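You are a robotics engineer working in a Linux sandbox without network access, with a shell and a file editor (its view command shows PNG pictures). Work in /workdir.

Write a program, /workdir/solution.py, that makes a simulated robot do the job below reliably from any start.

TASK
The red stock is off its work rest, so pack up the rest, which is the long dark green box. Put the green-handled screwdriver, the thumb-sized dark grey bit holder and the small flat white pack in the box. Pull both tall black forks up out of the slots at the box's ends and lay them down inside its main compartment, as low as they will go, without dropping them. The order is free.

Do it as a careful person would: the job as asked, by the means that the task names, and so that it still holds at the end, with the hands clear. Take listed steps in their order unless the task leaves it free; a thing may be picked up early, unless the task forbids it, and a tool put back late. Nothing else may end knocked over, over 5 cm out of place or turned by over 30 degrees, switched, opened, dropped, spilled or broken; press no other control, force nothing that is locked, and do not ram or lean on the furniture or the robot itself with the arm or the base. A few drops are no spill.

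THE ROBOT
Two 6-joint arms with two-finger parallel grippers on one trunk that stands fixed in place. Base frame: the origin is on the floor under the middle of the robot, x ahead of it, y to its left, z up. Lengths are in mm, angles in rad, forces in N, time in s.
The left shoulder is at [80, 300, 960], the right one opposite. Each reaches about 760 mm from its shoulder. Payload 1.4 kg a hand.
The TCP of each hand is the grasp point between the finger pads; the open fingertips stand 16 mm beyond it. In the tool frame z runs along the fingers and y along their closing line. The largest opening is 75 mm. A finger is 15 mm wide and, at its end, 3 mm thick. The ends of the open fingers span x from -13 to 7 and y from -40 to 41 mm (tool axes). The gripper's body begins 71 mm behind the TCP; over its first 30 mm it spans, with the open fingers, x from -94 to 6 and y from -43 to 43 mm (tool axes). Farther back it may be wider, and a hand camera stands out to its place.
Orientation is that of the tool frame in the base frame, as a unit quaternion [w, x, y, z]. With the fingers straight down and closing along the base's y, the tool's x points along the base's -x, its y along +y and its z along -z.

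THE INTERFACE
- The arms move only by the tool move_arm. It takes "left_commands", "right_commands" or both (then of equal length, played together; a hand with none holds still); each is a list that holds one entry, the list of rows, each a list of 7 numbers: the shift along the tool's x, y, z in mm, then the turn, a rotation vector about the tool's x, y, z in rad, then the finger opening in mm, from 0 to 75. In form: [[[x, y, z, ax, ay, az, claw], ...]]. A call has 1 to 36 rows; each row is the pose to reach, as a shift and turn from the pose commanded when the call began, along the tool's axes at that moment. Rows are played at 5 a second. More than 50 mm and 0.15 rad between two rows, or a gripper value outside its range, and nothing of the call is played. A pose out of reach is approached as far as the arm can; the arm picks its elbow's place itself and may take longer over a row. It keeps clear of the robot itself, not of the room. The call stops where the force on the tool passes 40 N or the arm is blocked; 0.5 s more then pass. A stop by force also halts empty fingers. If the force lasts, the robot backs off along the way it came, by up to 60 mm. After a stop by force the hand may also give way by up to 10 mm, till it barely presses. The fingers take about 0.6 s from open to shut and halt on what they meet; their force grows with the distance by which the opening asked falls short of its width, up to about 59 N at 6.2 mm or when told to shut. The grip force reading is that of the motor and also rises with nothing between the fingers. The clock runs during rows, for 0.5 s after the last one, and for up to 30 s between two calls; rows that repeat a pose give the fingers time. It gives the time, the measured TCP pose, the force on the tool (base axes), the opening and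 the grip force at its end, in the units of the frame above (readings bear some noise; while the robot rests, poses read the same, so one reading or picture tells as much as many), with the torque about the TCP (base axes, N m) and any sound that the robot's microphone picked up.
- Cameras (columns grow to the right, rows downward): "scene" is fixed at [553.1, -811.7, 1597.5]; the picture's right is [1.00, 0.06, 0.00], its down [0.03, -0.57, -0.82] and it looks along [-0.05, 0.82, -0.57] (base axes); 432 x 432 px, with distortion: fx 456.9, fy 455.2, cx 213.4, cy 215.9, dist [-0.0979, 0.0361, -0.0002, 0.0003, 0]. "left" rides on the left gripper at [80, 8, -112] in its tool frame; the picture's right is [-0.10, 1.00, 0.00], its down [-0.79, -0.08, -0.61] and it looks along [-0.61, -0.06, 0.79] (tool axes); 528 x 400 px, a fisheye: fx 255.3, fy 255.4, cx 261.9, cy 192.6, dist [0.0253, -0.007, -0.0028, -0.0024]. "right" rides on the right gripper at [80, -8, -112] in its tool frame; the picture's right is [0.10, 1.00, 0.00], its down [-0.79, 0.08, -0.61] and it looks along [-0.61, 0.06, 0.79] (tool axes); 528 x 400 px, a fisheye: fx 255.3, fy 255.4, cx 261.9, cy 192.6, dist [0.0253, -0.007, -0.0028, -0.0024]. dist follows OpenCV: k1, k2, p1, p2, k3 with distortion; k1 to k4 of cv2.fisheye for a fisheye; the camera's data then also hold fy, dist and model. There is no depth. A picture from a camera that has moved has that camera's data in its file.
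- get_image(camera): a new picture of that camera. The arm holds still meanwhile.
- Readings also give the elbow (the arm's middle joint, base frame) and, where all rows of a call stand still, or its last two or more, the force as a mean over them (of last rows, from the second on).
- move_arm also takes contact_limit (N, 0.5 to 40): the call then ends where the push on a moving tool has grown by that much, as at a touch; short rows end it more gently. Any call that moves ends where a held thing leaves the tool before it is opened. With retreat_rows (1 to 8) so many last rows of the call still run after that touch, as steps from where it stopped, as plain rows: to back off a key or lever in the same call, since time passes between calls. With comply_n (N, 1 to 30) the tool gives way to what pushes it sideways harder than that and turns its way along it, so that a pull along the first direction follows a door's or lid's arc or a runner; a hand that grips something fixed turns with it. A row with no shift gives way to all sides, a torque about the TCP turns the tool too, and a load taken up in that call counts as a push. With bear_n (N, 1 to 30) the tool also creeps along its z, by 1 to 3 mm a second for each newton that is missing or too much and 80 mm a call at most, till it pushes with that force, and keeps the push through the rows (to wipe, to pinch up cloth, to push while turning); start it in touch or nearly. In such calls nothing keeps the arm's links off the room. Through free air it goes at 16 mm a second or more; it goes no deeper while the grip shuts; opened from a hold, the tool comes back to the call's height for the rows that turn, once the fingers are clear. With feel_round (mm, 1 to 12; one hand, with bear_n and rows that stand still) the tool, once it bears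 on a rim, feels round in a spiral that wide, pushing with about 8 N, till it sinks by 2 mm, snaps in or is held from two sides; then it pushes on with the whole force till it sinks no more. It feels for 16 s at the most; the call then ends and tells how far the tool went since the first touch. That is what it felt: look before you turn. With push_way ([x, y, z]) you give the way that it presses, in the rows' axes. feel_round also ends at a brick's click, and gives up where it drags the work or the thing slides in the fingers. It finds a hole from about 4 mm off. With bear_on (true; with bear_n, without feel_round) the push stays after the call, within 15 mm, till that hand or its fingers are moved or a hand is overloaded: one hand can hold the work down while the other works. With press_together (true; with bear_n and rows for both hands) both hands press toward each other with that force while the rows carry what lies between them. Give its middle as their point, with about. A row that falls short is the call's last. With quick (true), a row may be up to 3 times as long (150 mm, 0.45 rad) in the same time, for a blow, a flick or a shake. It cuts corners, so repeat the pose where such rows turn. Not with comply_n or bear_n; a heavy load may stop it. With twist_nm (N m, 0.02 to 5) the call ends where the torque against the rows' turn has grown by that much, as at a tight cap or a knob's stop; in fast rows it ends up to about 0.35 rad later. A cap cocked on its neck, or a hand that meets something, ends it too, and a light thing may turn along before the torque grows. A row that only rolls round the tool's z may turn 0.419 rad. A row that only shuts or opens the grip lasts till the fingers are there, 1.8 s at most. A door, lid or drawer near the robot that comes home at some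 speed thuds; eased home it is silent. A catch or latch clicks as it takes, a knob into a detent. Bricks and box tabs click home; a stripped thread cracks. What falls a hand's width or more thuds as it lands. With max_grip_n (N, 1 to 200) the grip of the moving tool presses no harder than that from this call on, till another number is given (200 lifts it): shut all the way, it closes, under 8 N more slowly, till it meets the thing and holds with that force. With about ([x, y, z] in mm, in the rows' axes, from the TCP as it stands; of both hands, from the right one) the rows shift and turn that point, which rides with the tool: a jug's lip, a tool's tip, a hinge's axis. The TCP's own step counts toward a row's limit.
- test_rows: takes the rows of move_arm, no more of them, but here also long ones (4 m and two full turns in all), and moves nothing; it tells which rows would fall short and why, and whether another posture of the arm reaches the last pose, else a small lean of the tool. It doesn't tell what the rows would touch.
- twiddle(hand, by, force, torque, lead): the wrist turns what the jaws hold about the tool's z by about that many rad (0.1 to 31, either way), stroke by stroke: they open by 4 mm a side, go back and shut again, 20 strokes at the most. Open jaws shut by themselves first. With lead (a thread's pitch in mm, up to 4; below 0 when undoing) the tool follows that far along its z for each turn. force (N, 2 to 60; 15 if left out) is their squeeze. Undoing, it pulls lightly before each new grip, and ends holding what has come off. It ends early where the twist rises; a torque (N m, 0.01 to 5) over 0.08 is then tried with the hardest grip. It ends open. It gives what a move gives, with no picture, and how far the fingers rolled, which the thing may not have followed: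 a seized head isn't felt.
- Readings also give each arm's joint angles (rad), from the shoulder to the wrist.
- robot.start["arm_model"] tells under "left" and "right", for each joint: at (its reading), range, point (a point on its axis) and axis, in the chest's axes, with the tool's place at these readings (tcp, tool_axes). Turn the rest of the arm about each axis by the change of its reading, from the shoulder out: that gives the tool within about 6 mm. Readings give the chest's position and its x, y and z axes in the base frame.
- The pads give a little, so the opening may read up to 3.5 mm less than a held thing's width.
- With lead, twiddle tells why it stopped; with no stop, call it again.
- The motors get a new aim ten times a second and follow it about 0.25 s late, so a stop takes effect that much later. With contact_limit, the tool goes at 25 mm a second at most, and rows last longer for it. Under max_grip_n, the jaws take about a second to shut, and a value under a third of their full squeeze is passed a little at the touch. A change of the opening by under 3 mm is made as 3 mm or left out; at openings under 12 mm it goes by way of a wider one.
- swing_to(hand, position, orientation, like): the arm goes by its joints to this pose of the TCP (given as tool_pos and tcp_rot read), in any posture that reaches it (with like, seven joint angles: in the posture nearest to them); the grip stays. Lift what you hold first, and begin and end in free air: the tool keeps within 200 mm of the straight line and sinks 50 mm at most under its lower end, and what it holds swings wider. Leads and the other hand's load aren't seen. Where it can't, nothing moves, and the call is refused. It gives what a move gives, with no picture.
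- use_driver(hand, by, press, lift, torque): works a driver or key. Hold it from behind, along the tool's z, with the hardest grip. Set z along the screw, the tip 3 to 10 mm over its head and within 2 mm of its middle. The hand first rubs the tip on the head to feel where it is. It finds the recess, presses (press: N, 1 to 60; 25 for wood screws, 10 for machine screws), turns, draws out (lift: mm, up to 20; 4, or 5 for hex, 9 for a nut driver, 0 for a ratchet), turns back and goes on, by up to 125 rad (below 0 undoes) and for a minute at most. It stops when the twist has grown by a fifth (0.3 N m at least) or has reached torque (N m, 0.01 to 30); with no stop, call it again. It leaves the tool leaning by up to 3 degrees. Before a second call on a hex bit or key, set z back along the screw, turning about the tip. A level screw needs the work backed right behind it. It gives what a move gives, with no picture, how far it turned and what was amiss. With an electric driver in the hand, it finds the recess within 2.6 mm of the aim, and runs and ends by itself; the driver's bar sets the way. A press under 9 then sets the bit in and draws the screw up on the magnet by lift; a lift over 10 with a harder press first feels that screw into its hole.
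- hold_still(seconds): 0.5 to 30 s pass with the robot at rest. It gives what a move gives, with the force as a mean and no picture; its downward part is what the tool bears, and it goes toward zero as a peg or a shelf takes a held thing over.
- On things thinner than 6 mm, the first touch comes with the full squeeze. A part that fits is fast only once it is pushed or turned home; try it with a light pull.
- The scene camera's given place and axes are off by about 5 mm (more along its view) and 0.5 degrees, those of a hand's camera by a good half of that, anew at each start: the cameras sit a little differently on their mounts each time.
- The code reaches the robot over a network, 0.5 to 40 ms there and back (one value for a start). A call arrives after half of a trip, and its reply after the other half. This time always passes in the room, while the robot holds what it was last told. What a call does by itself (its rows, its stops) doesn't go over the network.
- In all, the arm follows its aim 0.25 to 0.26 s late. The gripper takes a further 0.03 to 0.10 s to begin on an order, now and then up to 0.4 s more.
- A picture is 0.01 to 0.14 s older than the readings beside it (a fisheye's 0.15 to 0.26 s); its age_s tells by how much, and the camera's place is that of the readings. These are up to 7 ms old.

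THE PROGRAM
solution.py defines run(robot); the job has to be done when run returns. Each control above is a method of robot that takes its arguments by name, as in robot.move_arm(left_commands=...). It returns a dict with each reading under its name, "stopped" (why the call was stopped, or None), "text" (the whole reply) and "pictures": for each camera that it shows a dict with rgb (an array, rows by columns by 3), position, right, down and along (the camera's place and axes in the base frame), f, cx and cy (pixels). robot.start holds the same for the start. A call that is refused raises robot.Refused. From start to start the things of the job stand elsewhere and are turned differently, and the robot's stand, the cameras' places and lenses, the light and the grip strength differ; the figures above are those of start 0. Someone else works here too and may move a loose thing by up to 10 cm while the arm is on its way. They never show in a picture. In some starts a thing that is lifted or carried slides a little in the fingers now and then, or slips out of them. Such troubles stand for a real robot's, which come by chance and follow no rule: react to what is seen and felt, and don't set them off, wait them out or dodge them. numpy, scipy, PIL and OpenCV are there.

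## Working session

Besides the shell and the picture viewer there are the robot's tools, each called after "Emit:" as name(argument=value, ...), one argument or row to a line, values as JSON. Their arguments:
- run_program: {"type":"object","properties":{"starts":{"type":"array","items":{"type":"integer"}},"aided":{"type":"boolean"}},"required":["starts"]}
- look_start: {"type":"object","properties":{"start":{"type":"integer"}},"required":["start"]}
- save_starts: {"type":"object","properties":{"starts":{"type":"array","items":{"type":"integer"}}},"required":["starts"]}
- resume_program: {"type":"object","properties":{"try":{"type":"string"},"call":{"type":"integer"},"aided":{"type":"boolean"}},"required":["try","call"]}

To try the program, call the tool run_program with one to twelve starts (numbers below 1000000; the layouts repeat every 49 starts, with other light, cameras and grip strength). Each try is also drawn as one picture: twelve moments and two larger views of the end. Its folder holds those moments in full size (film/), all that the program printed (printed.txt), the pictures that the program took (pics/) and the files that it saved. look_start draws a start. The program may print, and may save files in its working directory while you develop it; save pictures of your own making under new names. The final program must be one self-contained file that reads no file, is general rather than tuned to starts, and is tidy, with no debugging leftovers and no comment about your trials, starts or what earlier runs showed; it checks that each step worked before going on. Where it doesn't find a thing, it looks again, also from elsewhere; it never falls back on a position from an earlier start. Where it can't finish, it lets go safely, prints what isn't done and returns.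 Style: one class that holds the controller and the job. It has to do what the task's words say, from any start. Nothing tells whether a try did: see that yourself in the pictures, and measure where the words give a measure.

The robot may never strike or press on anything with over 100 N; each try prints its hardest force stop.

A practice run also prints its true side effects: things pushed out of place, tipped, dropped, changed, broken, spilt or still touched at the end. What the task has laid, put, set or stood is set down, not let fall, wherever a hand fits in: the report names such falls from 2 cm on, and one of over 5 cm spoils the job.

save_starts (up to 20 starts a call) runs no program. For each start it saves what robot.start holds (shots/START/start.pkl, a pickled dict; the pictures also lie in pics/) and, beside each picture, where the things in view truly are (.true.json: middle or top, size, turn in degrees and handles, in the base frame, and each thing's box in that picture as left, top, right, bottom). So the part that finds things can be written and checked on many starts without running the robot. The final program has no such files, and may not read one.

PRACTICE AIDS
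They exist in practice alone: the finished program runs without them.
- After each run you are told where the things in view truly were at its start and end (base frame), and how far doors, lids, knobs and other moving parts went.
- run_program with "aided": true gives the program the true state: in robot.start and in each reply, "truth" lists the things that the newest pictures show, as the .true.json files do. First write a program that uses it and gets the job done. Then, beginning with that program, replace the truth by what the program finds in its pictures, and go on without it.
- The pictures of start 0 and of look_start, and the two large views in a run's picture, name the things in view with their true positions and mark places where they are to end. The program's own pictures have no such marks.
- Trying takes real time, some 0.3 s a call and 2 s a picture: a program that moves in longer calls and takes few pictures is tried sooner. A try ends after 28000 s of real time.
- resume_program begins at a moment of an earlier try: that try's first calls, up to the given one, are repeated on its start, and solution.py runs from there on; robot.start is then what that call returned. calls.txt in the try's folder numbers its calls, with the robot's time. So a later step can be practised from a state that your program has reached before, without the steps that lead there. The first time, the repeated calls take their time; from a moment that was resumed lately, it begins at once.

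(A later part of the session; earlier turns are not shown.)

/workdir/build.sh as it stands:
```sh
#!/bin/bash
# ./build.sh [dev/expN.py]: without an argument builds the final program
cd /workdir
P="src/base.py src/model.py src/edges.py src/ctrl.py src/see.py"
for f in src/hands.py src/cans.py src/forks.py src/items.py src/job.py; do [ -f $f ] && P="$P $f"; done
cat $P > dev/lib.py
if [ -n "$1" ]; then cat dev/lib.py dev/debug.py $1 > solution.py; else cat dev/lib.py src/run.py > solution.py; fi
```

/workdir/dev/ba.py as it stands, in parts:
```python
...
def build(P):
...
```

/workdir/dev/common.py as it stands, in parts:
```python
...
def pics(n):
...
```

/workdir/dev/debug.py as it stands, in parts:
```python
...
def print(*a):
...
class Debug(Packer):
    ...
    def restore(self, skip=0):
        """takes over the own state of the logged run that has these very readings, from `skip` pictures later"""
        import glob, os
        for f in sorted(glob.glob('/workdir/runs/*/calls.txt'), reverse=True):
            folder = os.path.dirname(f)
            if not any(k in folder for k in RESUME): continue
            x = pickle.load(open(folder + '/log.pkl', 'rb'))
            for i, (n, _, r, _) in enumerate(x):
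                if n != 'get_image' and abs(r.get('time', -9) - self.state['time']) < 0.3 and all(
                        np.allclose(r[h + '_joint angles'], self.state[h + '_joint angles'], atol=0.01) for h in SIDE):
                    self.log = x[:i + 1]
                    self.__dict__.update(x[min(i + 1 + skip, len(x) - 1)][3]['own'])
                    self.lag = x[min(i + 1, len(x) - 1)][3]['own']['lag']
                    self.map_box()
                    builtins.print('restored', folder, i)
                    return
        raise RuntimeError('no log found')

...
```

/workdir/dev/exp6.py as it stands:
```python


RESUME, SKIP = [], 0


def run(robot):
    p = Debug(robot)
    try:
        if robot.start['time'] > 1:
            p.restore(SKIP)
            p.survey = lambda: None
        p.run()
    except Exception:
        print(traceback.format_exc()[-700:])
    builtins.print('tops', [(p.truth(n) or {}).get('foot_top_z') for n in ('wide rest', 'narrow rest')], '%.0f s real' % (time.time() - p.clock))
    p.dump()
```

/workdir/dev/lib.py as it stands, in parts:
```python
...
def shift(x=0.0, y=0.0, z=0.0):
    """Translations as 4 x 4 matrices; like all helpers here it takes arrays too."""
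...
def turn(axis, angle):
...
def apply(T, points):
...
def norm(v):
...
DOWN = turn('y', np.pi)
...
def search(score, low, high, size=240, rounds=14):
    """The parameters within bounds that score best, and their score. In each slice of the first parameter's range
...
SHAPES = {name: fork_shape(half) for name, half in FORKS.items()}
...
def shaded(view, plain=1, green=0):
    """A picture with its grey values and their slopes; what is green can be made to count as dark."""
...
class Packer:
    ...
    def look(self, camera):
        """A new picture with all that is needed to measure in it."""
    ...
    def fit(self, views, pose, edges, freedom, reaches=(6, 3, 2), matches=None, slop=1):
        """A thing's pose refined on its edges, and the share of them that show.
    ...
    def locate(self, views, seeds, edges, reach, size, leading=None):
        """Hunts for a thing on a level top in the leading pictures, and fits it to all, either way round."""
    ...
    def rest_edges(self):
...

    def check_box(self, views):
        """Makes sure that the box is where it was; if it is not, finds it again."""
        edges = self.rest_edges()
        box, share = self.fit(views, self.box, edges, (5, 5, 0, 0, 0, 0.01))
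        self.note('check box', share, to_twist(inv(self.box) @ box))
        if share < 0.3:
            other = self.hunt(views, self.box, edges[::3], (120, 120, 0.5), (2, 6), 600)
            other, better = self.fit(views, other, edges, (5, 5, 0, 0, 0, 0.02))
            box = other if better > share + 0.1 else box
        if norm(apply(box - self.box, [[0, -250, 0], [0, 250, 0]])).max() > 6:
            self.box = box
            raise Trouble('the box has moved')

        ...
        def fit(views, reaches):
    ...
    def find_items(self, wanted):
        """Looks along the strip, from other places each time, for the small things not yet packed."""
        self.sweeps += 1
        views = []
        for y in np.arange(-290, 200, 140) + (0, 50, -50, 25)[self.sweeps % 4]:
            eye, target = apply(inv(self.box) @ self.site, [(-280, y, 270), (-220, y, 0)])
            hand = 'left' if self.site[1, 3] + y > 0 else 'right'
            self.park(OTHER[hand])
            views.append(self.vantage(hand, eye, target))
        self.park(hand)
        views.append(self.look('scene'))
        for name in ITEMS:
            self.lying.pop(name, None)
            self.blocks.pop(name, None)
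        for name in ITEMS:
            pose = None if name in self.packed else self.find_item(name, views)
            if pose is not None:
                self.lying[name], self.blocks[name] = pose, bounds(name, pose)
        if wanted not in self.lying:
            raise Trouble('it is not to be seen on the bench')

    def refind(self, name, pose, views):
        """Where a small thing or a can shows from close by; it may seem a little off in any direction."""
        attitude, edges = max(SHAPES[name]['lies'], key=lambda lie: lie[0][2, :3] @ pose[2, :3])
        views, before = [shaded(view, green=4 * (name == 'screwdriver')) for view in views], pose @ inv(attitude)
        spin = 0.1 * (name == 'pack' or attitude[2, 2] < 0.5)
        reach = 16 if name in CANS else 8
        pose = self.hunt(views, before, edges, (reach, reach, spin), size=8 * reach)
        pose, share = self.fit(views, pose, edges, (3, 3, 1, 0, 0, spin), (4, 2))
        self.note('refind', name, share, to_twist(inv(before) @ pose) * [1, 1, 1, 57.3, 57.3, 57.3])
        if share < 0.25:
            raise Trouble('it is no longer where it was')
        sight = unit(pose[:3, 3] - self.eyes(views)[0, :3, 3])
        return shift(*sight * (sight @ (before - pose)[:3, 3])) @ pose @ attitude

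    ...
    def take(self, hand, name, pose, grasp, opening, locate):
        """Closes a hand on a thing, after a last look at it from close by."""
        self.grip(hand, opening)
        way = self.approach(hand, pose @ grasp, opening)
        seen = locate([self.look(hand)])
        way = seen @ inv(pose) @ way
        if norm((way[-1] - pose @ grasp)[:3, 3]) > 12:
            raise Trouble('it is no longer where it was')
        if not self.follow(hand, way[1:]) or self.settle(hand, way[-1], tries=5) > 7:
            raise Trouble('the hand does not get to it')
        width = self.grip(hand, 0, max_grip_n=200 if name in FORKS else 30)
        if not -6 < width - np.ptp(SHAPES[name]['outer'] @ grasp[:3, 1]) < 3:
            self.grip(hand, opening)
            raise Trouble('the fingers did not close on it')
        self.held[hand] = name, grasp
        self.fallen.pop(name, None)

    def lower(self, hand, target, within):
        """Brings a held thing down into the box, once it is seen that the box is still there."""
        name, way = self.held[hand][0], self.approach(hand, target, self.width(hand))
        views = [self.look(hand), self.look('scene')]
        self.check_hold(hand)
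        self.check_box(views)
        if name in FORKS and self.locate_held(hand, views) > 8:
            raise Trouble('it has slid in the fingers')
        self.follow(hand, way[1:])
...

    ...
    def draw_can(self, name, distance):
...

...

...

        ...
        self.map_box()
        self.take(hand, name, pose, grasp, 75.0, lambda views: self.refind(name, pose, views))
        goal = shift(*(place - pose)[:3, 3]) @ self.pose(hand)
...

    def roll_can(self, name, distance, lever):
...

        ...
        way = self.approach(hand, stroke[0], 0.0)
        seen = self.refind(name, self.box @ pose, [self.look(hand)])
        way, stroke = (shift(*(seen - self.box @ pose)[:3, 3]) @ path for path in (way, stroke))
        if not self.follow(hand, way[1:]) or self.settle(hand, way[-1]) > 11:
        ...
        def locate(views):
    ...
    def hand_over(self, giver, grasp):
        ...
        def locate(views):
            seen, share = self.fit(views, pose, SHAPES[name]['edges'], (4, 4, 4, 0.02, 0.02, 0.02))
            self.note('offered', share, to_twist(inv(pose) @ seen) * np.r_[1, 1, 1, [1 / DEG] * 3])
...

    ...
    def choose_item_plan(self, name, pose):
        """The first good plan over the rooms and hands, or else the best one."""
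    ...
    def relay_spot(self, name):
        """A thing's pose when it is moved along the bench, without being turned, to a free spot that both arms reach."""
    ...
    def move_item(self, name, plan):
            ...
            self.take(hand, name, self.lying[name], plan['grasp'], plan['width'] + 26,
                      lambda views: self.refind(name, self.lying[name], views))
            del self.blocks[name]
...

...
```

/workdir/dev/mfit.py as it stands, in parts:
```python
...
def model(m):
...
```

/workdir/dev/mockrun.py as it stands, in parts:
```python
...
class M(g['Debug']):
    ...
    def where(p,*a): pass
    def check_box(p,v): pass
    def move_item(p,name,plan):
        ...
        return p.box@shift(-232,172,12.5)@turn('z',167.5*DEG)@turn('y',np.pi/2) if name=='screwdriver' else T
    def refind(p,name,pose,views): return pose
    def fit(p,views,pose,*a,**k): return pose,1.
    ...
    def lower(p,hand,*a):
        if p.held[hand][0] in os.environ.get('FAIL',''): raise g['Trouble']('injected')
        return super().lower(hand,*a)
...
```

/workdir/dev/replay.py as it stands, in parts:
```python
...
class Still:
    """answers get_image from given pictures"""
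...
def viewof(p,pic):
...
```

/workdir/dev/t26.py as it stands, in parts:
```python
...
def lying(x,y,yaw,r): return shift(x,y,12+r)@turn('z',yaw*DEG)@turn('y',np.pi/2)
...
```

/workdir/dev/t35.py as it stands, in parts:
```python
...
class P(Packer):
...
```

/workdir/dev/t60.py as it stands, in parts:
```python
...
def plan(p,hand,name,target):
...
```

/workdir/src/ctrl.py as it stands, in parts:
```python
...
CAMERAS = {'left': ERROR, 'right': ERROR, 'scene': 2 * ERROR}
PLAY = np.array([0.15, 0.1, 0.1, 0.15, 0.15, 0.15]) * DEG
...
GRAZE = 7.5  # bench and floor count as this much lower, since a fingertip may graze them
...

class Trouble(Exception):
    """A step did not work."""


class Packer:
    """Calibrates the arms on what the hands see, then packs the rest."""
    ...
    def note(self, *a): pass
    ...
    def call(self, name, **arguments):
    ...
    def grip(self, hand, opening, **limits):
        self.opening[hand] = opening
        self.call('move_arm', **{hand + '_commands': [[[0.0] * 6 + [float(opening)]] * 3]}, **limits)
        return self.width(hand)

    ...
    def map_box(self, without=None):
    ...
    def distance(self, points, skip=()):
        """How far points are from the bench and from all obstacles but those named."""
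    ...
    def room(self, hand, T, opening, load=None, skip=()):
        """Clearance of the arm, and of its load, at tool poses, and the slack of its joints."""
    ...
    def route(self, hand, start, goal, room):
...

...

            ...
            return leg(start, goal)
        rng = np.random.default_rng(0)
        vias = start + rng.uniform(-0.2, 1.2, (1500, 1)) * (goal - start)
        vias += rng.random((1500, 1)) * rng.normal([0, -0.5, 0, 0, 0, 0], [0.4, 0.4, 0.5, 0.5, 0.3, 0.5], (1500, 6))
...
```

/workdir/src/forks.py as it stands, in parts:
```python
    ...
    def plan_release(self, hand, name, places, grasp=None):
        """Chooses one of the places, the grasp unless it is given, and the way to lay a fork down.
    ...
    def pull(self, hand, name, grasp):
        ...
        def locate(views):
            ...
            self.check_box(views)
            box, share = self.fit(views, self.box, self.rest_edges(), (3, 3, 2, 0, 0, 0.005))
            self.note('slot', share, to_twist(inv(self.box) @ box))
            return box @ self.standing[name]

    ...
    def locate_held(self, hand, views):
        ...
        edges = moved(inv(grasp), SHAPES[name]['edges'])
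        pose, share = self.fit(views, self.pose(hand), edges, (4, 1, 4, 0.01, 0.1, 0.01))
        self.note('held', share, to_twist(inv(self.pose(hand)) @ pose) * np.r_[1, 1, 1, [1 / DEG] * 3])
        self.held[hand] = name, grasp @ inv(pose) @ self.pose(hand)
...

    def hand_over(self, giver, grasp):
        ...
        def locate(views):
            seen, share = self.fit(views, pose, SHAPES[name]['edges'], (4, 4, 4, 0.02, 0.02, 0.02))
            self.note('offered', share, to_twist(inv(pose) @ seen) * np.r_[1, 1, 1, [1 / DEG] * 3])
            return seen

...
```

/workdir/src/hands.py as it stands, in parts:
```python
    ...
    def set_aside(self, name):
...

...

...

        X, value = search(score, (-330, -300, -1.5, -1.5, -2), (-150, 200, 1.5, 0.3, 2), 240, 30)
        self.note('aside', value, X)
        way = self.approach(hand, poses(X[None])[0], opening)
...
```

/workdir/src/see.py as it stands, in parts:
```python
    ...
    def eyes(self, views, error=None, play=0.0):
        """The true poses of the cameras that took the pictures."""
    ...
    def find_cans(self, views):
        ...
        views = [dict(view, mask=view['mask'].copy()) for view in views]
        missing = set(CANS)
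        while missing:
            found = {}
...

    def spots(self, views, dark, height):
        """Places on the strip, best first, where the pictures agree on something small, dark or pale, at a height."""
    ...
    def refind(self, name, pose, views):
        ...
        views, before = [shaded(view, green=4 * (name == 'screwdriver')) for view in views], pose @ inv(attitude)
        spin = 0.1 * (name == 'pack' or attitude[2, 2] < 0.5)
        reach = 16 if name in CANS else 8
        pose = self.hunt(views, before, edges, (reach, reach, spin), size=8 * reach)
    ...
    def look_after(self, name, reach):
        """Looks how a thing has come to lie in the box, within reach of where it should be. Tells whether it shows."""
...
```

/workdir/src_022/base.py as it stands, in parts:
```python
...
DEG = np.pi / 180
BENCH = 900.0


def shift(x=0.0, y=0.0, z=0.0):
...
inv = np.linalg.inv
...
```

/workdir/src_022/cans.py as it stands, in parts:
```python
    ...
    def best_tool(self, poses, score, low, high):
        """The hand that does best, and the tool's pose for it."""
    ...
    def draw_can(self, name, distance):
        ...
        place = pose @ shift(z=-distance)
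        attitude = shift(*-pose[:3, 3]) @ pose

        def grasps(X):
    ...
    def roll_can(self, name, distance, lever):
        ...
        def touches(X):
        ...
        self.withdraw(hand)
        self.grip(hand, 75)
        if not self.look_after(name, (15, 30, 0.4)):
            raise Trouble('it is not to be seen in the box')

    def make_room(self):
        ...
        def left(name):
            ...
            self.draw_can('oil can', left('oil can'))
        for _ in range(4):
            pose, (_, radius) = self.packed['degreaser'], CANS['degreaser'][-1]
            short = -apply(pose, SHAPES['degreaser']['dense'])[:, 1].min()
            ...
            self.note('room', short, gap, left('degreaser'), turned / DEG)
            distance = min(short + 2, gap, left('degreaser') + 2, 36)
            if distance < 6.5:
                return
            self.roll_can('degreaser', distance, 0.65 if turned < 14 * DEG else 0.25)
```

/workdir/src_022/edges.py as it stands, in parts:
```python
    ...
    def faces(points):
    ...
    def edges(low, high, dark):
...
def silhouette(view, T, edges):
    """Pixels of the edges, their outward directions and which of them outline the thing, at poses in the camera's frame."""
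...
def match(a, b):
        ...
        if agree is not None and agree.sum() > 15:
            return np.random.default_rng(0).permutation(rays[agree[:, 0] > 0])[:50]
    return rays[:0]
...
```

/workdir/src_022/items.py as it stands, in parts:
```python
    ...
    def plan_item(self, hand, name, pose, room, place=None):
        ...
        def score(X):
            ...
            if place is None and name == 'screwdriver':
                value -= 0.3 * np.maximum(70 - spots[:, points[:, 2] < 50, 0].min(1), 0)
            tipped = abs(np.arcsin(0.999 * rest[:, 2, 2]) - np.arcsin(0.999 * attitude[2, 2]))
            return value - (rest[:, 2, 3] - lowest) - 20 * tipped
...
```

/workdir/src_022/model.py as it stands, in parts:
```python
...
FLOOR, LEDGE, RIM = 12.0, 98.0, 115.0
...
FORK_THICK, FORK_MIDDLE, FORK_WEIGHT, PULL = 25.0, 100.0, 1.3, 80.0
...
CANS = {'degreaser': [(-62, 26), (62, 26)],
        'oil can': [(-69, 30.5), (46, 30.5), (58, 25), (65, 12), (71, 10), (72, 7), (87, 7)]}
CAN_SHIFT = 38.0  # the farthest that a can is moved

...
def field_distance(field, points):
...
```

View /workdir/view/a.png

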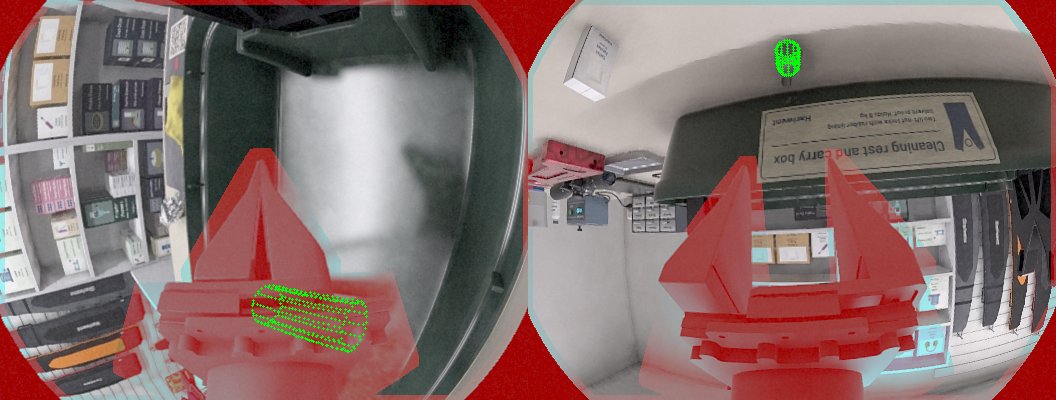

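```bash
cd /workdir && grep -v "^ *[0-9]* *[0-9]*s" runs/023_start15/debug.txt | sed -n '/# release/,$p' | cut -c1-200 | head -60; python3 - <<'EOF'
def sub(f,a,b):
    s=open(f).read(); assert s.count(a)==1,(f,a,s.count(a)); open(f,'w').write(s.replace(a,b))
sub('src/base.py',"BENCH = 900.0\n","BENCH = 900.0\nCHANCE = np.random.default_rng(0)\n")
sub('src/base.py',"    rng = np.random.default_rng(0)\n","")
s=open('src/base.py').read().replace('rng.','CHANCE.'); open('src/base.py','w').write(s)
sub('src/ctrl.py',"        rng = np.random.default_rng(0)\n","")
s=open('src/ctrl.py').read().replace('rng.','CHANCE.'); open('src/ctrl.py','w').write(s)
sub('src/edges.py',"np.random.default_rng(0).permutation","CHANCE.permutation")
sub('src/ctrl.py','''        self.opening[hand] = opening
        self.call('move_arm', **{hand + '_commands': [[[0.0] * 6 + [float(opening)]] * 3]}, **limits)
''','''        self.opening[hand] = min(float(opening), 75.0)
        self.call('move_arm', **{hand + '_commands': [[[0.0] * 6 + [self.opening[hand]]] * 3]}, **limits)
''')
sub('src/see.py','''        spin = 0.1 * (name == 'pack' or attitude[2, 2] < 0.5)
''','''        if silhouette(views[0], inv(self.eyes(views)[0]) @ before, edges)[2].sum() < 10:
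            return pose  # the hand itself hides it
        spin = 0.1 * (name == 'pack' or attitude[2, 2] < 0.5)
''')
sub('src/cans.py','''        self.grip(hand, 75)
        if not self.look_after(name, (15, 30, 0.4)):
            raise Trouble('it is not to be seen in the box')
''','''        self.grip(hand, 75)
''')
sub('src/cans.py','''        for _ in range(4):
            pose,''','''        for strokes_left in range(4, -1, -1):
            if not self.look_after('degreaser', (15, 30, 0.4)):
                raise Trouble('the degreaser is not to be seen in the box')
            pose,''')
sub('src/cans.py','''            distance = min(short + 2, gap, left('degreaser') + 2, 36)
            if distance < 6.5:
''','''            distance = min(short + 2, gap, left('degreaser') + 2, 3 + 72 * (CAN_TURN - turned))
            if distance < 6.5 or not strokes_left:
''')
sub('src/model.py',"CAN_SHIFT = 38.0  # the farthest that a can is moved","CAN_SHIFT, CAN_TURN = 38.0, 21 * DEG  # the most that a can is moved and turned")
sub('src/items.py','''                value -= 0.3 * np.maximum(70 - spots[:, points[:, 2] < 50, 0].min(1), 0)
''','''                # Short of the far wall it has to roll there, so the lower finger should make a ramp for it.
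                short = np.maximum(70 - spots[:, points[:, 2] < 50, 0].min(1), 0)
                value -= short * (0.3 + 2.5 * np.maximum(0.4 - (rest @ held)[:, ::2, 1].prod(1), 0))
''')
EOF
```

```text
   # release wide fork right 1.0 -74.28532406246434 [ 2.1 40.8 31.7 17.3 39.7 12.6 20.2 16.1  5.7] [[  10.  -120.    24.5]]
   # release wide fork right -1.0 -79.51630416089206 [  3.2 146.   35.7 -24.6  39.1  12.   11.6  17.2   6.7] [[  15.  -110.    24.5]]
   # release wide fork left 1.0 -512.45174708602 [  0.8 150.9  35.2  10.   37.9  27.1 -11.6  11.9 -10.8] [[   0.  -117.5   24.5]]
   # release wide fork left -1.0 -3483.242915108723 [  5.6 118.   42.  -25.3  38.4   4.  -12.9   0.9  -5.7] [[  25.  -112.5   35.5]]
   # check box 0.5368171021377672 [ 0.3  0.7 -0.  -0.   0.  -0. ]
   # slot 0.5165876777251185 [ 0.3  0.2 -0.8 -0.  -0.  -0. ]
   # held 0.49572649572649574 [-1.6 -0.5 -3.1 -0.3  0.3  0.1]
   # release wide fork left 1.0 -835.93231505031 [  0.  159.2  30.7 -16.8  24.9   4.    7.5  -0.9  -7.7] [[   0.  -117.5   24.5]]
   # release wide fork left -1.0 -7028.178076605949 [  8.5 111.3  37.8  24.3  39.4   4.   -2.3  -1.   -4.2] [[  40.  -112.5   37.7]]
   # hand over -3.035884433622067 [-41.8  44.3 191.5  -6.9  -1.1  68.5]
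!! >> injected take wide fork
!! wide fork: injected
   # release wide fork right 1.0 -74.28532406246434 [ 2.1 40.8 31.7 17.3 39.7 12.6 20.2 16.1  5.7] [[  10.  -120.    24.5]]
   # release wide fork right -1.0 -79.51630416089206 [  3.2 146.   35.7 -24.6  39.1  12.   11.6  17.2   6.7] [[  15.  -110.    24.5]]
   # held 0.3592233009708738 [ 4.6  0.   1.2 -0.1  0.4  0.1]
   # release wide fork left 1.0 -746.7064671608456 [  0.7  84.7  37.5  17.8  25.1  11.7   2.6  15.5 -21.8] [[   0.  -117.5   24.5]]
   # release wide fork left -1.0 -7144.514475735584 [ 8.1 58.6 39.5 29.3 39.5  4.  -1.7 -1.  -4.6] [[  40.  -112.5   37.7]]
   # hand over -2.939583203677155 [-43.8  45.  187.7  -7.2  -2.6  63.6]
   # offered 0.5 [ 1.1 -0.4  0.7  0.2  0.1 -0.1]
   # held 0.5405405405405406 [ 0.4  0.3 -1.6 -0.3 -1.2  0.3]
   # release wide fork right 1.0 -72.9404733407649 [ 1.5 91.6 40.   0.6 42.7 13.7 14.1 14.3  5.8] [[   5.  -120.    24.5]]
   # release wide fork right -1.0 -83.80083235428278 [ 7.4 41.6 33.7 31.  39.6  4.  -1.7 15.1  9.2] [[  35.  -115.    37.2]]
   # check box 0.5283018867924528 [-0.8  0.   0.  -0.   0.  -0. ]
   # held 0.25 [ 1.7  0.1 -0.7 -0.1  1.8  0.1]
   # lowered 0.9818924072397729
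   = narrow rest fork     [  -2. -259.  165.] {'yaw': -90.0, 'tilt': 0, 'foot_top_z': [950.0, 1181.0]}
   = wide rest fork       [  33. -103.   59.] {'yaw': -174.0, 'tilt': 91, 'foot_top_z': [911.0, 1007.0]}
   # look after wide fork 0.45 [  13.7 -117.    47.3] [0.1 1.  0. ]
   = wide rest fork       [  12. -112.   46.] {'yaw': 90.0, 'tilt': 78, 'foot_top_z': [912.0, 981.0]}
   # release narrow fork left 1.0 -194.42622067418066 [  3.4 151.1  27.1  14.2  27.1   9.8 -11.4  15.8  -7.7] [[ 15.  -57.5  85.9]]
   # release narrow fork left -1.0 -190.56720430566017 [  3.6  40.   38.5 -30.   29.4   8.6 -19.7  22.9 -20.3] [[ 15.  -57.5  85.3]]
   # release narrow fork right 1.0 -179.501588776829 [ 3.3 99.5 33.2 13.  32.1  4.   8.5 22.7 12.9] [[ 15.  -57.5  85.9]]
   # release narrow fork right -1.0 -177.5809038446671 [  2.7 100.3  36.5  19.6  33.3   4.   -7.2  19.6  16.8] [[ 10.  -57.5  83.6]]
   # check box 0.5623342175066313 [-0.2 -0.3  0.   0.  -0.  -0. ]
   # slot 0.5782493368700266 [-0.2  0.   0.4  0.  -0.  -0. ]
   # held 0.4375 [-1.2  0.3  0.1  0.  -1.1  0.1]
   # release narrow fork right 1.0 -179.71537399292495 [  3.6 151.5  22.   28.9  31.8   4.   12.6  22.8  19.5] [[ 15.  -57.5  85.9]]
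   # release narrow fork right -1.0 -177.47227976975745 [  2.4 129.8  28.6  24.3  32.6   4.   -4.1  22.2  13.3] [[ 10.  -57.5  83.6]]
   # check box 0.7032258064516129 [-0.6  1.1 -0.  -0.   0.  -0. ]
   # held 0.2894736842105263 [-0.3  0.2  0.6  0.1  0.9  0.4]
   # lowered 2.2910141104074766
   = narrow rest fork     [ 24. -67. 116.] {'yaw': -180.0, 'tilt': 90, 'foot_top_z': [984.0, 1048.0]}
   = wide rest fork       [  12. -112.   46.] {'yaw': 90.0, 'tilt': 78, 'foot_top_z': [912.0, 981.0]}
   # look after narrow fork 0.29615384615384616 [ 18.9 -55.6  73.4] [ 0.1 -1.   0. ]
   = narrow rest fork     [ 26. -75.  63.] {'yaw': 106.0, 'tilt': 97, 'foot_top_z': [936.0, 991.0]}
   # look after narrow fork 0.29615384615384616 [ 18.9 -55.6  73.4] [ 0.1 -1.   0. ]
   = narrow rest fork     [ 26. -75.  63.] {'yaw': 106.0, 'tilt': 97, 'foot_top_z': [936.0, 991.0]}
!! All is packed.
```

```bash
cd /workdir && ./build.sh dev/exp6.py && cd dev && cat > t83.py <<'EOF'
from t35 import *
for run in sys.argv[1:]:
    L=log(run); k=next(i for i,l in enumerate(L) if l[3] and 'screwdriver' in l[3]['own']['lying'])
    p=P(Still(L[0][2])); p.__dict__.update(L[k][3]['own']); p.state=L[k][3]['last']; p.map_box(); p.note=lambda *a:None
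    for tag,pose in (('here ',p.lying['screwdriver']),('relay',p.relay_spot('screwdriver'))):
      for rep in range(2):
        pl=p.choose_item_plan('screwdriver',pose); T=pl['rest']@pl['grasp']
        print(run,tag,pl['hand'],'%.0f'%pl['value'],'at',pl['rest'][:3,3],'axis',pl['rest'][:3,2],'ramp %.2f'%T[::2,1][:2].prod(),'tool z',T[:3,2],flush=True)
EOF
(OMP_NUM_THREADS=1 python3 t83.py 23:8 22:14 20:128 > /tmp/a.txt &  OMP_NUM_THREADS=1 python3 t83.py 21:138 20:135 23:1 22:5 > /tmp/b.txt; wait); cat /tmp/a.txt /tmp/b.txt
```

```text
23:8 here  left -43 at [ 20.4 -80.6  36.8] axis [-0.1 -1.   0. ] ramp 0.49 tool z [ 0.8 -0.1 -0.6]
23:8 here  left -52 at [ 37.2 -85.2  51. ] axis [ 0.5  0.8 -0.1] ramp 0.41 tool z [ 0.6 -0.6 -0.5]
23:8 relay left -45 at [ 20.9 -94.5  37.2] axis [-0.5  0.9  0. ] ramp 0.41 tool z [ 0.7 -0.4 -0.5]
23:8 relay left -43 at [ 29.5 -92.1  37.4] axis [-0.6  0.8 -0. ] ramp 0.40 tool z [ 0.8 -0.4 -0.5]
22:14 here  left -33 at [ 24.4 -87.2  35.7] axis [-0.1 -1.  -0. ] ramp 0.49 tool z [ 0.8 -0.1 -0.6]
22:14 here  left -33 at [ 24.  -83.4  36.1] axis [-0.1 -1.  -0. ] ramp 0.49 tool z [ 0.8 -0.  -0.6]
22:14 relay right -36 at [  29.5 -104.3   36.3] axis [-0.2 -1.   0.1] ramp 0.50 tool z [ 0.7  0.1 -0.7]
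22:14 relay left -35 at [ 35.8 -86.5  37.6] axis [ 0.4  0.9 -0. ] ramp 0.45 tool z [ 0.6 -0.6 -0.6]
20:128 here  left -36 at [ 21.6 -81.   34.6] axis [-0.1 -1.  -0. ] ramp 0.49 tool z [ 0.8 -0.  -0.7]
20:128 here  left -36 at [ 21.8 -80.7  34.5] axis [-0.1 -1.  -0. ] ramp 0.49 tool z [ 0.8 -0.  -0.6]
20:128 relay right -36 at [  29.8 -131.5   37.7] axis [-0.3  0.9  0. ] ramp 0.46 tool z [ 0.8 -0.  -0.6]
20:128 relay right -35 at [  30.3 -129.9   34.2] axis [-0.3  1.   0.2] ramp 0.49 tool z [ 0.8  0.  -0.6]
21:138 here  left -74 at [ 23.6 -74.4  64.1] axis [ 0.4  0.9 -0.3] ramp 0.46 tool z [ 0.7 -0.6 -0.4]
21:138 here  left -74 at [ 24.  -73.5  65.5] axis [ 0.4  0.9 -0.3] ramp 0.46 tool z [ 0.7 -0.6 -0.4]
21:138 relay right -31 at [  38.7 -133.8   35. ] axis [-0.1  1.   0.1] ramp 0.49 tool z [ 0.8  0.  -0.6]
21:138 relay right -31 at [  40.6 -138.4   35. ] axis [-0.1  1.   0.1] ramp 0.49 tool z [ 0.8 -0.  -0.6]
20:135 here  right -75 at [ 44.8 -44.8  36.9] axis [-0.2 -1.  -0. ] ramp 0.47 tool z [ 0.5  0.7 -0.5]
20:135 here  right -70 at [ 71.7 -63.9  37.5] axis [-0.4 -0.9 -0. ] ramp 0.45 tool z [ 0.7  0.6 -0.4]
20:135 relay right -23 at [  74.7 -137.    34.8] axis [-0.3  0.9  0.1] ramp 0.48 tool z [ 0.8  0.1 -0.6]
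20:135 relay right -25 at [  72.  -115.5   35.8] axis [-0.4  0.9  0.1] ramp 0.46 tool z [ 0.8  0.1 -0.6]
23:1 here  left -27 at [ 58.5 -85.3  36.8] axis [ 0.3  0.9 -0. ] ramp 0.45 tool z [ 0.7 -0.4 -0.6]
23:1 here  left -27 at [ 57.3 -86.6  36.8] axis [ 0.4  0.9 -0. ] ramp 0.45 tool z [ 0.7 -0.4 -0.6]
23:1 relay left -32 at [ 42.2 -98.1  37.8] axis [ 0.3  1.  -0. ] ramp 0.47 tool z [ 0.6 -0.5 -0.6]
23:1 relay left -30 at [ 55.2 -93.7  36.8] axis [0.3 1.  0. ] ramp 0.46 tool z [ 0.7 -0.4 -0.6]
22:5 here  right -17 at [ 71.9 -85.8  34.3] axis [-0.1 -1.   0. ] ramp 0.48 tool z [ 0.6  0.1 -0.8]
22:5 here  right -17 at [ 71.4 -96.6  34.4] axis [-0.1 -1.   0. ] ramp 0.47 tool z [ 0.6  0.1 -0.8]
22:5 relay right -19 at [  70.9 -135.5   31.4] axis [-0.1  1.   0.2] ramp 0.48 tool z [ 0.6 -0.1 -0.8]
22:5 relay right -19 at [ 70.  -87.   36.1] axis [-0.1 -1.   0. ] ramp 0.49 tool z [ 0.6  0.3 -0.7]
```

```bash
cd /workdir/dev && cat > t84.py <<'EOF'
from t35 import *
for run in sys.argv[1:]:
    L=log(run); Q=pics(run); out=[]
    for pic in Q:
        own=L[pic['i']][3]['own']
        if not own['kept'] or pic['cam']!='scene': continue
        p=P(Still(L[0][2])); p.__dict__.update(own); v=viewof(p,pic)
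        box,share=p.fit([v],p.box,p.rest_edges(),(5,5,0,0,0,.01))
        out.append('%.2f/%.1f'%(share,norm(apply(box-p.box,[[0,-250,0],[0,250,0]])).max()))
    print(run,*out)
EOF
OMP_NUM_THREADS=1 python3 t84.py 23:8 23:10 23:15 23:1 21:126 21:132 21:138 21:166 20:127 20:128 20:130 20:135 22:9 22:14
```

```text
23:8 0.46/1.8 0.48/1.1 0.44/0.8 0.44/1.2 0.44/1.0 0.45/0.7 0.43/1.5 0.39/2.4 0.55/1.3 0.51/3.2 0.52/1.3 0.61/2.8 0.59/1.8
23:10 0.48/0.7 0.48/1.1 0.52/0.5 0.52/0.6 0.53/0.4 0.52/0.7 0.53/0.6 0.52/0.6 0.54/0.6 0.53/0.6 0.45/0.4 0.45/0.3 0.46/1.0 0.55/0.6 0.70/1.3
23:15 0.53/0.7 0.55/0.9 0.53/0.9 0.50/0.8 0.58/1.0 0.55/1.0 0.57/1.4 0.54/1.5 0.57/0.7 0.70/0.7 0.76/1.6
23:1 0.47/0.7 0.42/2.6 0.45/1.0 0.40/0.6 0.41/1.0 0.43/1.1 0.41/1.6 0.38/1.8 0.56/1.9 0.49/2.7
21:126 0.44/1.5 0.48/0.7 0.49/0.9 0.39/1.4 0.39/1.6 0.46/0.9 0.48/1.0 0.44/1.3 0.38/1.6 0.40/1.1 0.39/1.7 0.46/1.4 0.46/1.4 0.72/1.6 0.65/2.2 0.46/3.7
21:132 0.51/0.8 0.50/0.8 0.50/0.8 0.52/0.8 0.51/0.9 0.55/0.9 0.53/0.7 0.50/0.8 0.49/0.8 0.44/1.1 0.43/0.9 0.49/1.1 0.72/1.3 0.65/1.1 0.73/0.8
21:138 0.39/3.9 0.41/4.2 0.41/4.0 0.41/2.6 0.44/3.1 0.39/4.2 0.39/3.5 0.33/4.3 0.36/4.5 0.39/3.7 0.38/4.1 0.38/4.2 0.33/2.3 0.35/2.9 0.32/4.5 0.38/3.3 0.47/3.7 0.56/3.5 0.38/4.2
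21:166 0.51/1.3 0.49/1.5 0.45/1.4 0.49/0.7 0.49/0.7 0.46/1.1 0.45/1.4 0.51/0.8 0.51/0.7 0.39/1.0 0.48/1.5 0.49/0.5 0.54/1.0 0.58/1.9 0.64/1.8
20:127 0.49/0.4 0.45/1.1 0.48/0.4 0.49/0.8 0.55/0.9 0.47/0.6 0.48/0.5 0.49/0.6 0.57/0.5 0.52/0.5 0.55/0.6 0.55/0.6 0.57/0.8 0.66/0.9 0.66/1.2 0.70/0.6
20:128 0.55/0.8 0.51/0.7 0.57/0.3 0.56/0.7 0.56/0.5 0.52/1.0 0.51/0.6 0.56/0.8 0.52/1.1 0.46/1.4 0.52/0.6 0.50/0.8 0.70/0.6 0.68/0.8 0.70/0.7
20:130 0.40/2.1 0.38/1.7 0.42/1.7 0.39/2.1 0.43/1.0 0.42/0.8 0.40/1.1 0.44/0.9 0.40/1.7 0.46/2.2 0.38/1.5 0.41/2.5 0.46/0.9 0.55/2.5 0.63/2.5 0.69/3.4 0.61/2.6
20:135 0.59/0.2 0.57/0.2 0.59/0.2 0.58/1.0 0.56/0.2 0.58/0.3 0.58/0.1 0.61/0.2 0.58/0.7 0.57/0.3 0.58/0.5 0.49/1.9 0.48/1.9 0.56/0.4 0.57/1.2 0.73/0.8 0.65/0.9 0.67/0.6
22:9 0.61/0.3 0.60/0.4 0.58/0.4 0.52/0.8 0.60/0.4 0.62/3.9 0.61/4.0 0.53/3.0 0.52/3.5 0.52/3.2 0.70/3.7 0.66/3.9 0.83/4.2 0.82/4.1
22:14 0.60/0.1 0.58/0.2 0.59/0.4 0.59/0.4 0.58/0.3 0.57/0.3 0.58/0.3 0.60/0.2 0.62/0.2 0.56/0.5 0.51/0.6 0.52/1.8 0.77/1.8 0.70/1.9
```

```bash
cd /workdir && python3 - <<'EOF'
import glob,re
def sub(f,a,b):
    s=open(f).read(); assert s.count(a)==1,(f,a,s.count(a)); open(f,'w').write(s.replace(a,b))
sub('src/see.py',"def check_box(self, views):","def check_box(self, views, within=6.0):")
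sub('src/see.py',"[[0, -250, 0], [0, 250, 0]])).max() > 6:","[[0, -250, 0], [0, 250, 0]])).max() > within:")
sub('src/hands.py','''        seen = locate([self.look(hand)])
''','''        views = [self.look(hand), self.look('scene')]
        self.check_box(views[1:], 10)
        seen = locate(views)
''')
sub('src/forks.py',"            views.append(self.look('scene'))\n","")
sub('src/forks.py',"self.fit(views, pose, SHAPES[name]['edges'], (4, 4, 4","self.fit(views[:1], pose, SHAPES[name]['edges'], (4, 4, 4")
sub('src/cans.py',"self.refind(name, pose, views))","self.refind(name, pose, views[0]))")
sub('src/cans.py','''        seen = self.refind(name, self.box @ pose, [self.look(hand)])
''','''        self.check_box([self.look('scene')], 10)
        seen = self.refind(name, self.box @ pose, self.look(hand))
''')
sub('src/items.py',"self.refind(name, self.lying[name], views))","self.refind(name, self.lying[name], views[0]))")
sub('src/see.py',"def refind(self, name, pose, views):","def refind(self, name, pose, view):")
sub('src/see.py',"views, before = [shaded(view, green=4 * (name == 'screwdriver')) for view in views], pose @ inv(attitude)","views, before = [shaded(view, green=4 * (name == 'screwdriver'))], pose @ inv(attitude)")
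sub('src/ctrl.py','''class Trouble(Exception):
    """A step did not work."""


''','')
for f in glob.glob('src/*.py')+['dev/exp8.py','dev/mockrun.py']:
    s=open(f).read(); open(f,'w').write(s.replace("g['Trouble']",'RuntimeError').replace('Trouble','RuntimeError'))
sub('dev/mockrun.py',"def check_box(p,v): pass","def check_box(p,v,*a): pass")
sub('dev/mockrun.py',"    def refind(p,name,pose,views)","    def refind(p,name,pose,view)")
EOF
cat > build.sh <<'EOF'
#!/bin/bash
# ./build.sh [dev/expN.py]: without an argument builds the final program (logging lines stripped)
cd /workdir
cat src/{base,model,edges,ctrl,see,hands,cans,forks,items,job}.py > dev/lib.py
cat src/head.py dev/lib.py src/run.py | grep -v -E '^ *(self\.(note|where|peek)\(|def (note|where|peek)\()' | python3 -c "
import sys,re
s=sys.stdin.read(); sys.stdout.write(re.sub(r'\n\n\n+(?= )','\n\n',s))" > dev/final.py
if [ -n "$1" ]; then cat dev/lib.py dev/debug.py $1 > solution.py; else cp dev/final.py solution.py; fi
EOF
cat > src/head.py <<'EOF'
"""Packs up the work rest: the three small things and both forks go into its box.

The arms are soft and read their poses some degrees off, so they are first calibrated on what their cameras see.
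The two cans in the box are shifted a little to make room. Then the small things are set down along the walls, and the
forks are pulled and laid flat, one on the other. Every step is checked, and tried again after a new look if it failed.

Lengths are in mm and angles in rad; poses are 4 x 4 matrices.
"""
EOF
./build.sh dev/exp6.py; wc -l dev/final.py; awk 'length>125 {print FILENAME": "FNR": "length}' dev/final.py | wc -l; python3 -m pyflakes dev/final.py 2>&1 | head; python3 - <<'EOF'
import ast,collections
src=open('/workdir/dev/final.py').read(); t=ast.parse(src)
loads=collections.Counter([n.id for n in ast.walk(t) if isinstance(n,ast.Name) and isinstance(n.ctx,ast.Load)]+[n.attr for n in ast.walk(t) if isinstance(n,ast.Attribute) and isinstance(n.ctx,ast.Load)])
for n in ast.walk(t):
    if isinstance(n,ast.FunctionDef):
        if not loads[n.name]: print('unused def',n.name)
        st={m.id for m in ast.walk(n) if isinstance(m,ast.Name) and isinstance(m.ctx,ast.Store)}|{a.arg for a in n.args.args}
        ld={m.id for m in ast.walk(n) if isinstance(m,ast.Name) and isinstance(m.ctx,ast.Load)}
        if st-ld-{'_','self'}: print(n.name,st-ld-{'_'})
for n in t.body:
    if isinstance(n,ast.Assign):
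        for m in ast.walk(n):
            if isinstance(m,ast.Name) and isinstance(m.ctx,ast.Store) and not loads[m.id]: print('unused const',m.id)
EOF
```

```text
1599 dev/final.py
4
python3.13: No module named pyflakes
unused def __init__
set_aside {'value'}
pull {'share'}
locate_held {'share'}
hand_over {'share'}
locate {'share'}
locate {'share'}
```

```bash
cd /workdir && python3 - <<'EOF'
def sub(f,a,b):
    s=open(f).read(); assert s.count(a)==1,(f,a,s.count(a)); open(f,'w').write(s.replace(a,b))
sub('src/hands.py',"X, value = search(score, (-330","X, _ = search(score, (-330")
sub('src/hands.py',"self.note('aside', value, X)","self.note('aside', _, X)")
sub('src/forks.py',"box, share = self.fit(views, self.box, self.rest_edges()","box, _ = self.fit(views, self.box, self.rest_edges()")
sub('src/forks.py',"self.note('slot', share,","self.note('slot', _,")
sub('src/forks.py',"pose, share = self.fit(views, self.pose(hand)","pose, _ = self.fit(views, self.pose(hand)")
sub('src/forks.py',"self.note('held', share,","self.note('held', _,")
sub('src/forks.py',"seen, share = self.fit(views[:1]","seen, _ = self.fit(views[:1]")
sub('src/forks.py',"self.note('offered', share,","self.note('offered', _,")
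EOF
./build.sh dev/exp6.py; awk 'length>120 {print FNR": "length": "$0}' dev/final.py
```

```text
303: 129:     return 2 * np.minimum(clear - 9, 0) + 12 * np.minimum(clear - 4, 0) + np.minimum(slack - 5, 0) + 6 * np.minimum(slack - 1, 0)
379: 124:     attitudes = shift(-FORK_MIDDLE, 0, FORK_THICK / 2 + 55 * abs(roll)) @ turn('x', np.pi / 2 + roll) @ turn('y', np.pi / 2)
382: 122:             'outer': faces(along(outline, 12)), 'dense': faces(inside), 'inner': faces(inside[(inside % 12 == 0).all(1)])}
438: 124:     """Pixels of the edges, their outward directions and which of them outline the thing, at poses in the camera's frame."""
681: 121:         d = np.minimum(field_distance(self.field, apply(inv(self.box), points)), points[..., 2] - self.box[2, 3] + GRAZE)
703: 127:         d = np.concatenate([self.distance(apply(T, points), skip), self.distance(self.balls(hand, q), skip) - BALLS[:, 4]], -1)
759: 122:         vias += CHANCE.random((1500, 1)) * CHANCE.normal([0, -0.5, 0, 0, 0, 0], [0.4, 0.4, 0.5, 0.5, 0.3, 0.5], (1500, 6))
815: 122:         spread = np.r_[np.array(freedom) + 1e-6, np.tile(slop * PLAY, len(views)), np.concatenate(list(CAMERAS.values()))]
950: 127:                 pose, share = self.locate(views, self.box @ shift(0, range(-160, 161, 80), FLOOR), edges, (80, 55, np.pi), 600)
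1156: 126:             tool = turn('z', np.arctan2(pose[1, 2], pose[0, 2]) + np.pi * np.floor(flip)) @ turn('x', about) @ turn('y', lean)
1182: 123:             T = shift(along, 0, height) @ turn('z', heading) @ turn('y', -tilt) @ DOWN @ turn('z', roll) @ shift(3, 0, -16)
1193: 122:         hand, touch = self.best_tool(lambda X: touches(X)[0], score, (-2, 0, -2.5, 15 - half, -12), (1.5, 1.2, 2.5, 0, 5))
1223: 122:             gap = np.hypot(*apply(inv(pose) @ self.packed['oil can'], SHAPES['oil can']['outer'])[:, :2].T).min() - radius
1385: 121:             return max((self.plan_release(hand, name, places, grasp) for places in ways), key=lambda plan: plan['value'])
1458: 121:         low, high = np.array([(-2 * np.pi, 2 * np.pi), (-1.1, 1.1), (-0.5, 0.5), ITEMS[name], (0, 7), *room, (-0.3, 2.6),
1478: 121:         """A thing's pose when it is moved along the bench, without being turned, to a free spot that both arms reach."""
```

```bash
cd /workdir && python3 - <<'EOF'
def sub(f,a,b):
    s=open(f).read(); assert s.count(a)==1,(f,a,s.count(a)); open(f,'w').write(s.replace(a,b))
sub('src/model.py',"    return 2 * np.minimum(clear - 9, 0) + 12 * np.minimum(clear - 4, 0) + np.minimum(slack - 5, 0) + 6 * np.minimum(slack - 1, 0)",
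"    return (2 * np.minimum(clear - 9, 0) + 12 * np.minimum(clear - 4, 0)\n            + np.minimum(slack - 5, 0) + 6 * np.minimum(slack - 1, 0))")
sub('src/edges.py',"    attitudes = shift(-FORK_MIDDLE, 0, FORK_THICK / 2 + 55 * abs(roll)) @ turn('x', np.pi / 2 + roll) @ turn('y', np.pi / 2)",
"    heights = FORK_THICK / 2 + 55 * abs(roll)\n    attitudes = shift(-FORK_MIDDLE, 0, heights) @ turn('x', np.pi / 2 + roll) @ turn('y', np.pi / 2)")
sub('src/edges.py',"'dense': faces(inside), 'inner'","'dense': faces(inside),\n            'inner'")
sub('src/edges.py',"Pixels of the edges, their outward directions and which of them outline the thing, at poses in the camera's frame.","The edges' pixels, outward directions and which of them outline the thing, at poses in the camera's frame.")
sub('src/ctrl.py',"        d = np.minimum(field_distance(self.field, apply(inv(self.box), points)), points[..., 2] - self.box[2, 3] + GRAZE)",
"        above = points[..., 2] - self.box[2, 3] + GRAZE\n        d = np.minimum(field_distance(self.field, apply(inv(self.box), points)), above)")
sub('src/ctrl.py',"self.distance(apply(T, points), skip), self.distance(self.balls","self.distance(apply(T, points), skip),\n                            self.distance(self.balls")
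sub('src/ctrl.py',"        vias += CHANCE.random((1500, 1)) * CHANCE.normal([0, -0.5, 0, 0, 0, 0], [0.4, 0.4, 0.5, 0.5, 0.3, 0.5], (1500, 6))",
"        detours = CHANCE.normal([0, -0.5, 0, 0, 0, 0], [0.4, 0.4, 0.5, 0.5, 0.3, 0.5], (1500, 6))\n        vias += CHANCE.random((1500, 1)) * detours")
sub('src/see.py',"np.r_[np.array(freedom) + 1e-6, np.tile(slop * PLAY, len(views)), np.concatenate(list(CAMERAS.values()))]","np.concatenate([np.array(freedom) + 1e-6, np.tile(slop * PLAY, len(views)), *CAMERAS.values()])")
sub('src/see.py',"        missing = set(CANS)\n","        missing, seeds = set(CANS), self.box @ shift(0, range(-160, 161, 80), FLOOR)\n")
sub('src/see.py',"self.locate(views, self.box @ shift(0, range(-160, 161, 80), FLOOR), edges","self.locate(views, seeds, edges")
sub('src/cans.py',"        attitude = shift(*-pose[:3, 3]) @ pose\n","        attitude, heading = shift(*-pose[:3, 3]) @ pose, np.arctan2(pose[1, 2], pose[0, 2])\n")
sub('src/cans.py',"turn('z', np.arctan2(pose[1, 2], pose[0, 2]) + np.pi","turn('z', heading + np.pi")
sub('src/cans.py',"            T = shift(along, 0, height) @ turn('z', heading) @ turn('y', -tilt) @ DOWN @ turn('z', roll) @ shift(3, 0, -16)",
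"            tool = turn('z', heading) @ turn('y', -tilt) @ DOWN @ turn('z', roll)\n            T = shift(along, 0, height) @ tool @ shift(3, 0, -16)")
sub('src/cans.py',"        hand, touch = self.best_tool(lambda X: touches(X)[0], score, (-2, 0, -2.5, 15 - half, -12), (1.5, 1.2, 2.5, 0, 5))",
"        low, high = (-2, 0, -2.5, 15 - half, -12), (1.5, 1.2, 2.5, 0, 5)\n        hand, touch = self.best_tool(lambda X: touches(X)[0], score, low, high)")
sub('src/cans.py',"            gap = np.hypot(*apply(inv(pose) @ self.packed['oil can'], SHAPES['oil can']['outer'])[:, :2].T).min() - radius",
"            gap = norm(apply(inv(pose) @ self.packed['oil can'], SHAPES['oil can']['outer'])[:, :2]).min() - radius")
sub('src/forks.py',"            return max((self.plan_release(hand, name, places, grasp) for places in ways), key=lambda plan: plan['value'])",
"            plans = [self.plan_release(hand, name, places, grasp) for places in ways]\n            return max(plans, key=lambda plan: plan['value'])")
sub('src/items.py',"(0, 7), *room, (-0.3, 2.6),\n                              (-0.8","(0, 7), *room,\n                              (-0.3, 2.6), (-0.8")
sub('src/items.py',"A thing's pose when it is moved along the bench, without being turned, to a free spot that both arms reach.","A thing's pose when it is moved along the bench, unturned, to a free spot that both arms reach.")
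EOF
./build.sh dev/exp6.py; awk 'length>120' dev/final.py; cd dev && time OMP_NUM_THREADS=1 python3 mockrun.py 8 2>&1 | tail -4
```

```text
   # lowered 0.6322224574143146
All is packed.
tops [[950.0, 1168.0], [950.0, 1181.0]] 160 s real
160s
real	2m41.961s
user	2m32.729s
sys	0m6.908s
```

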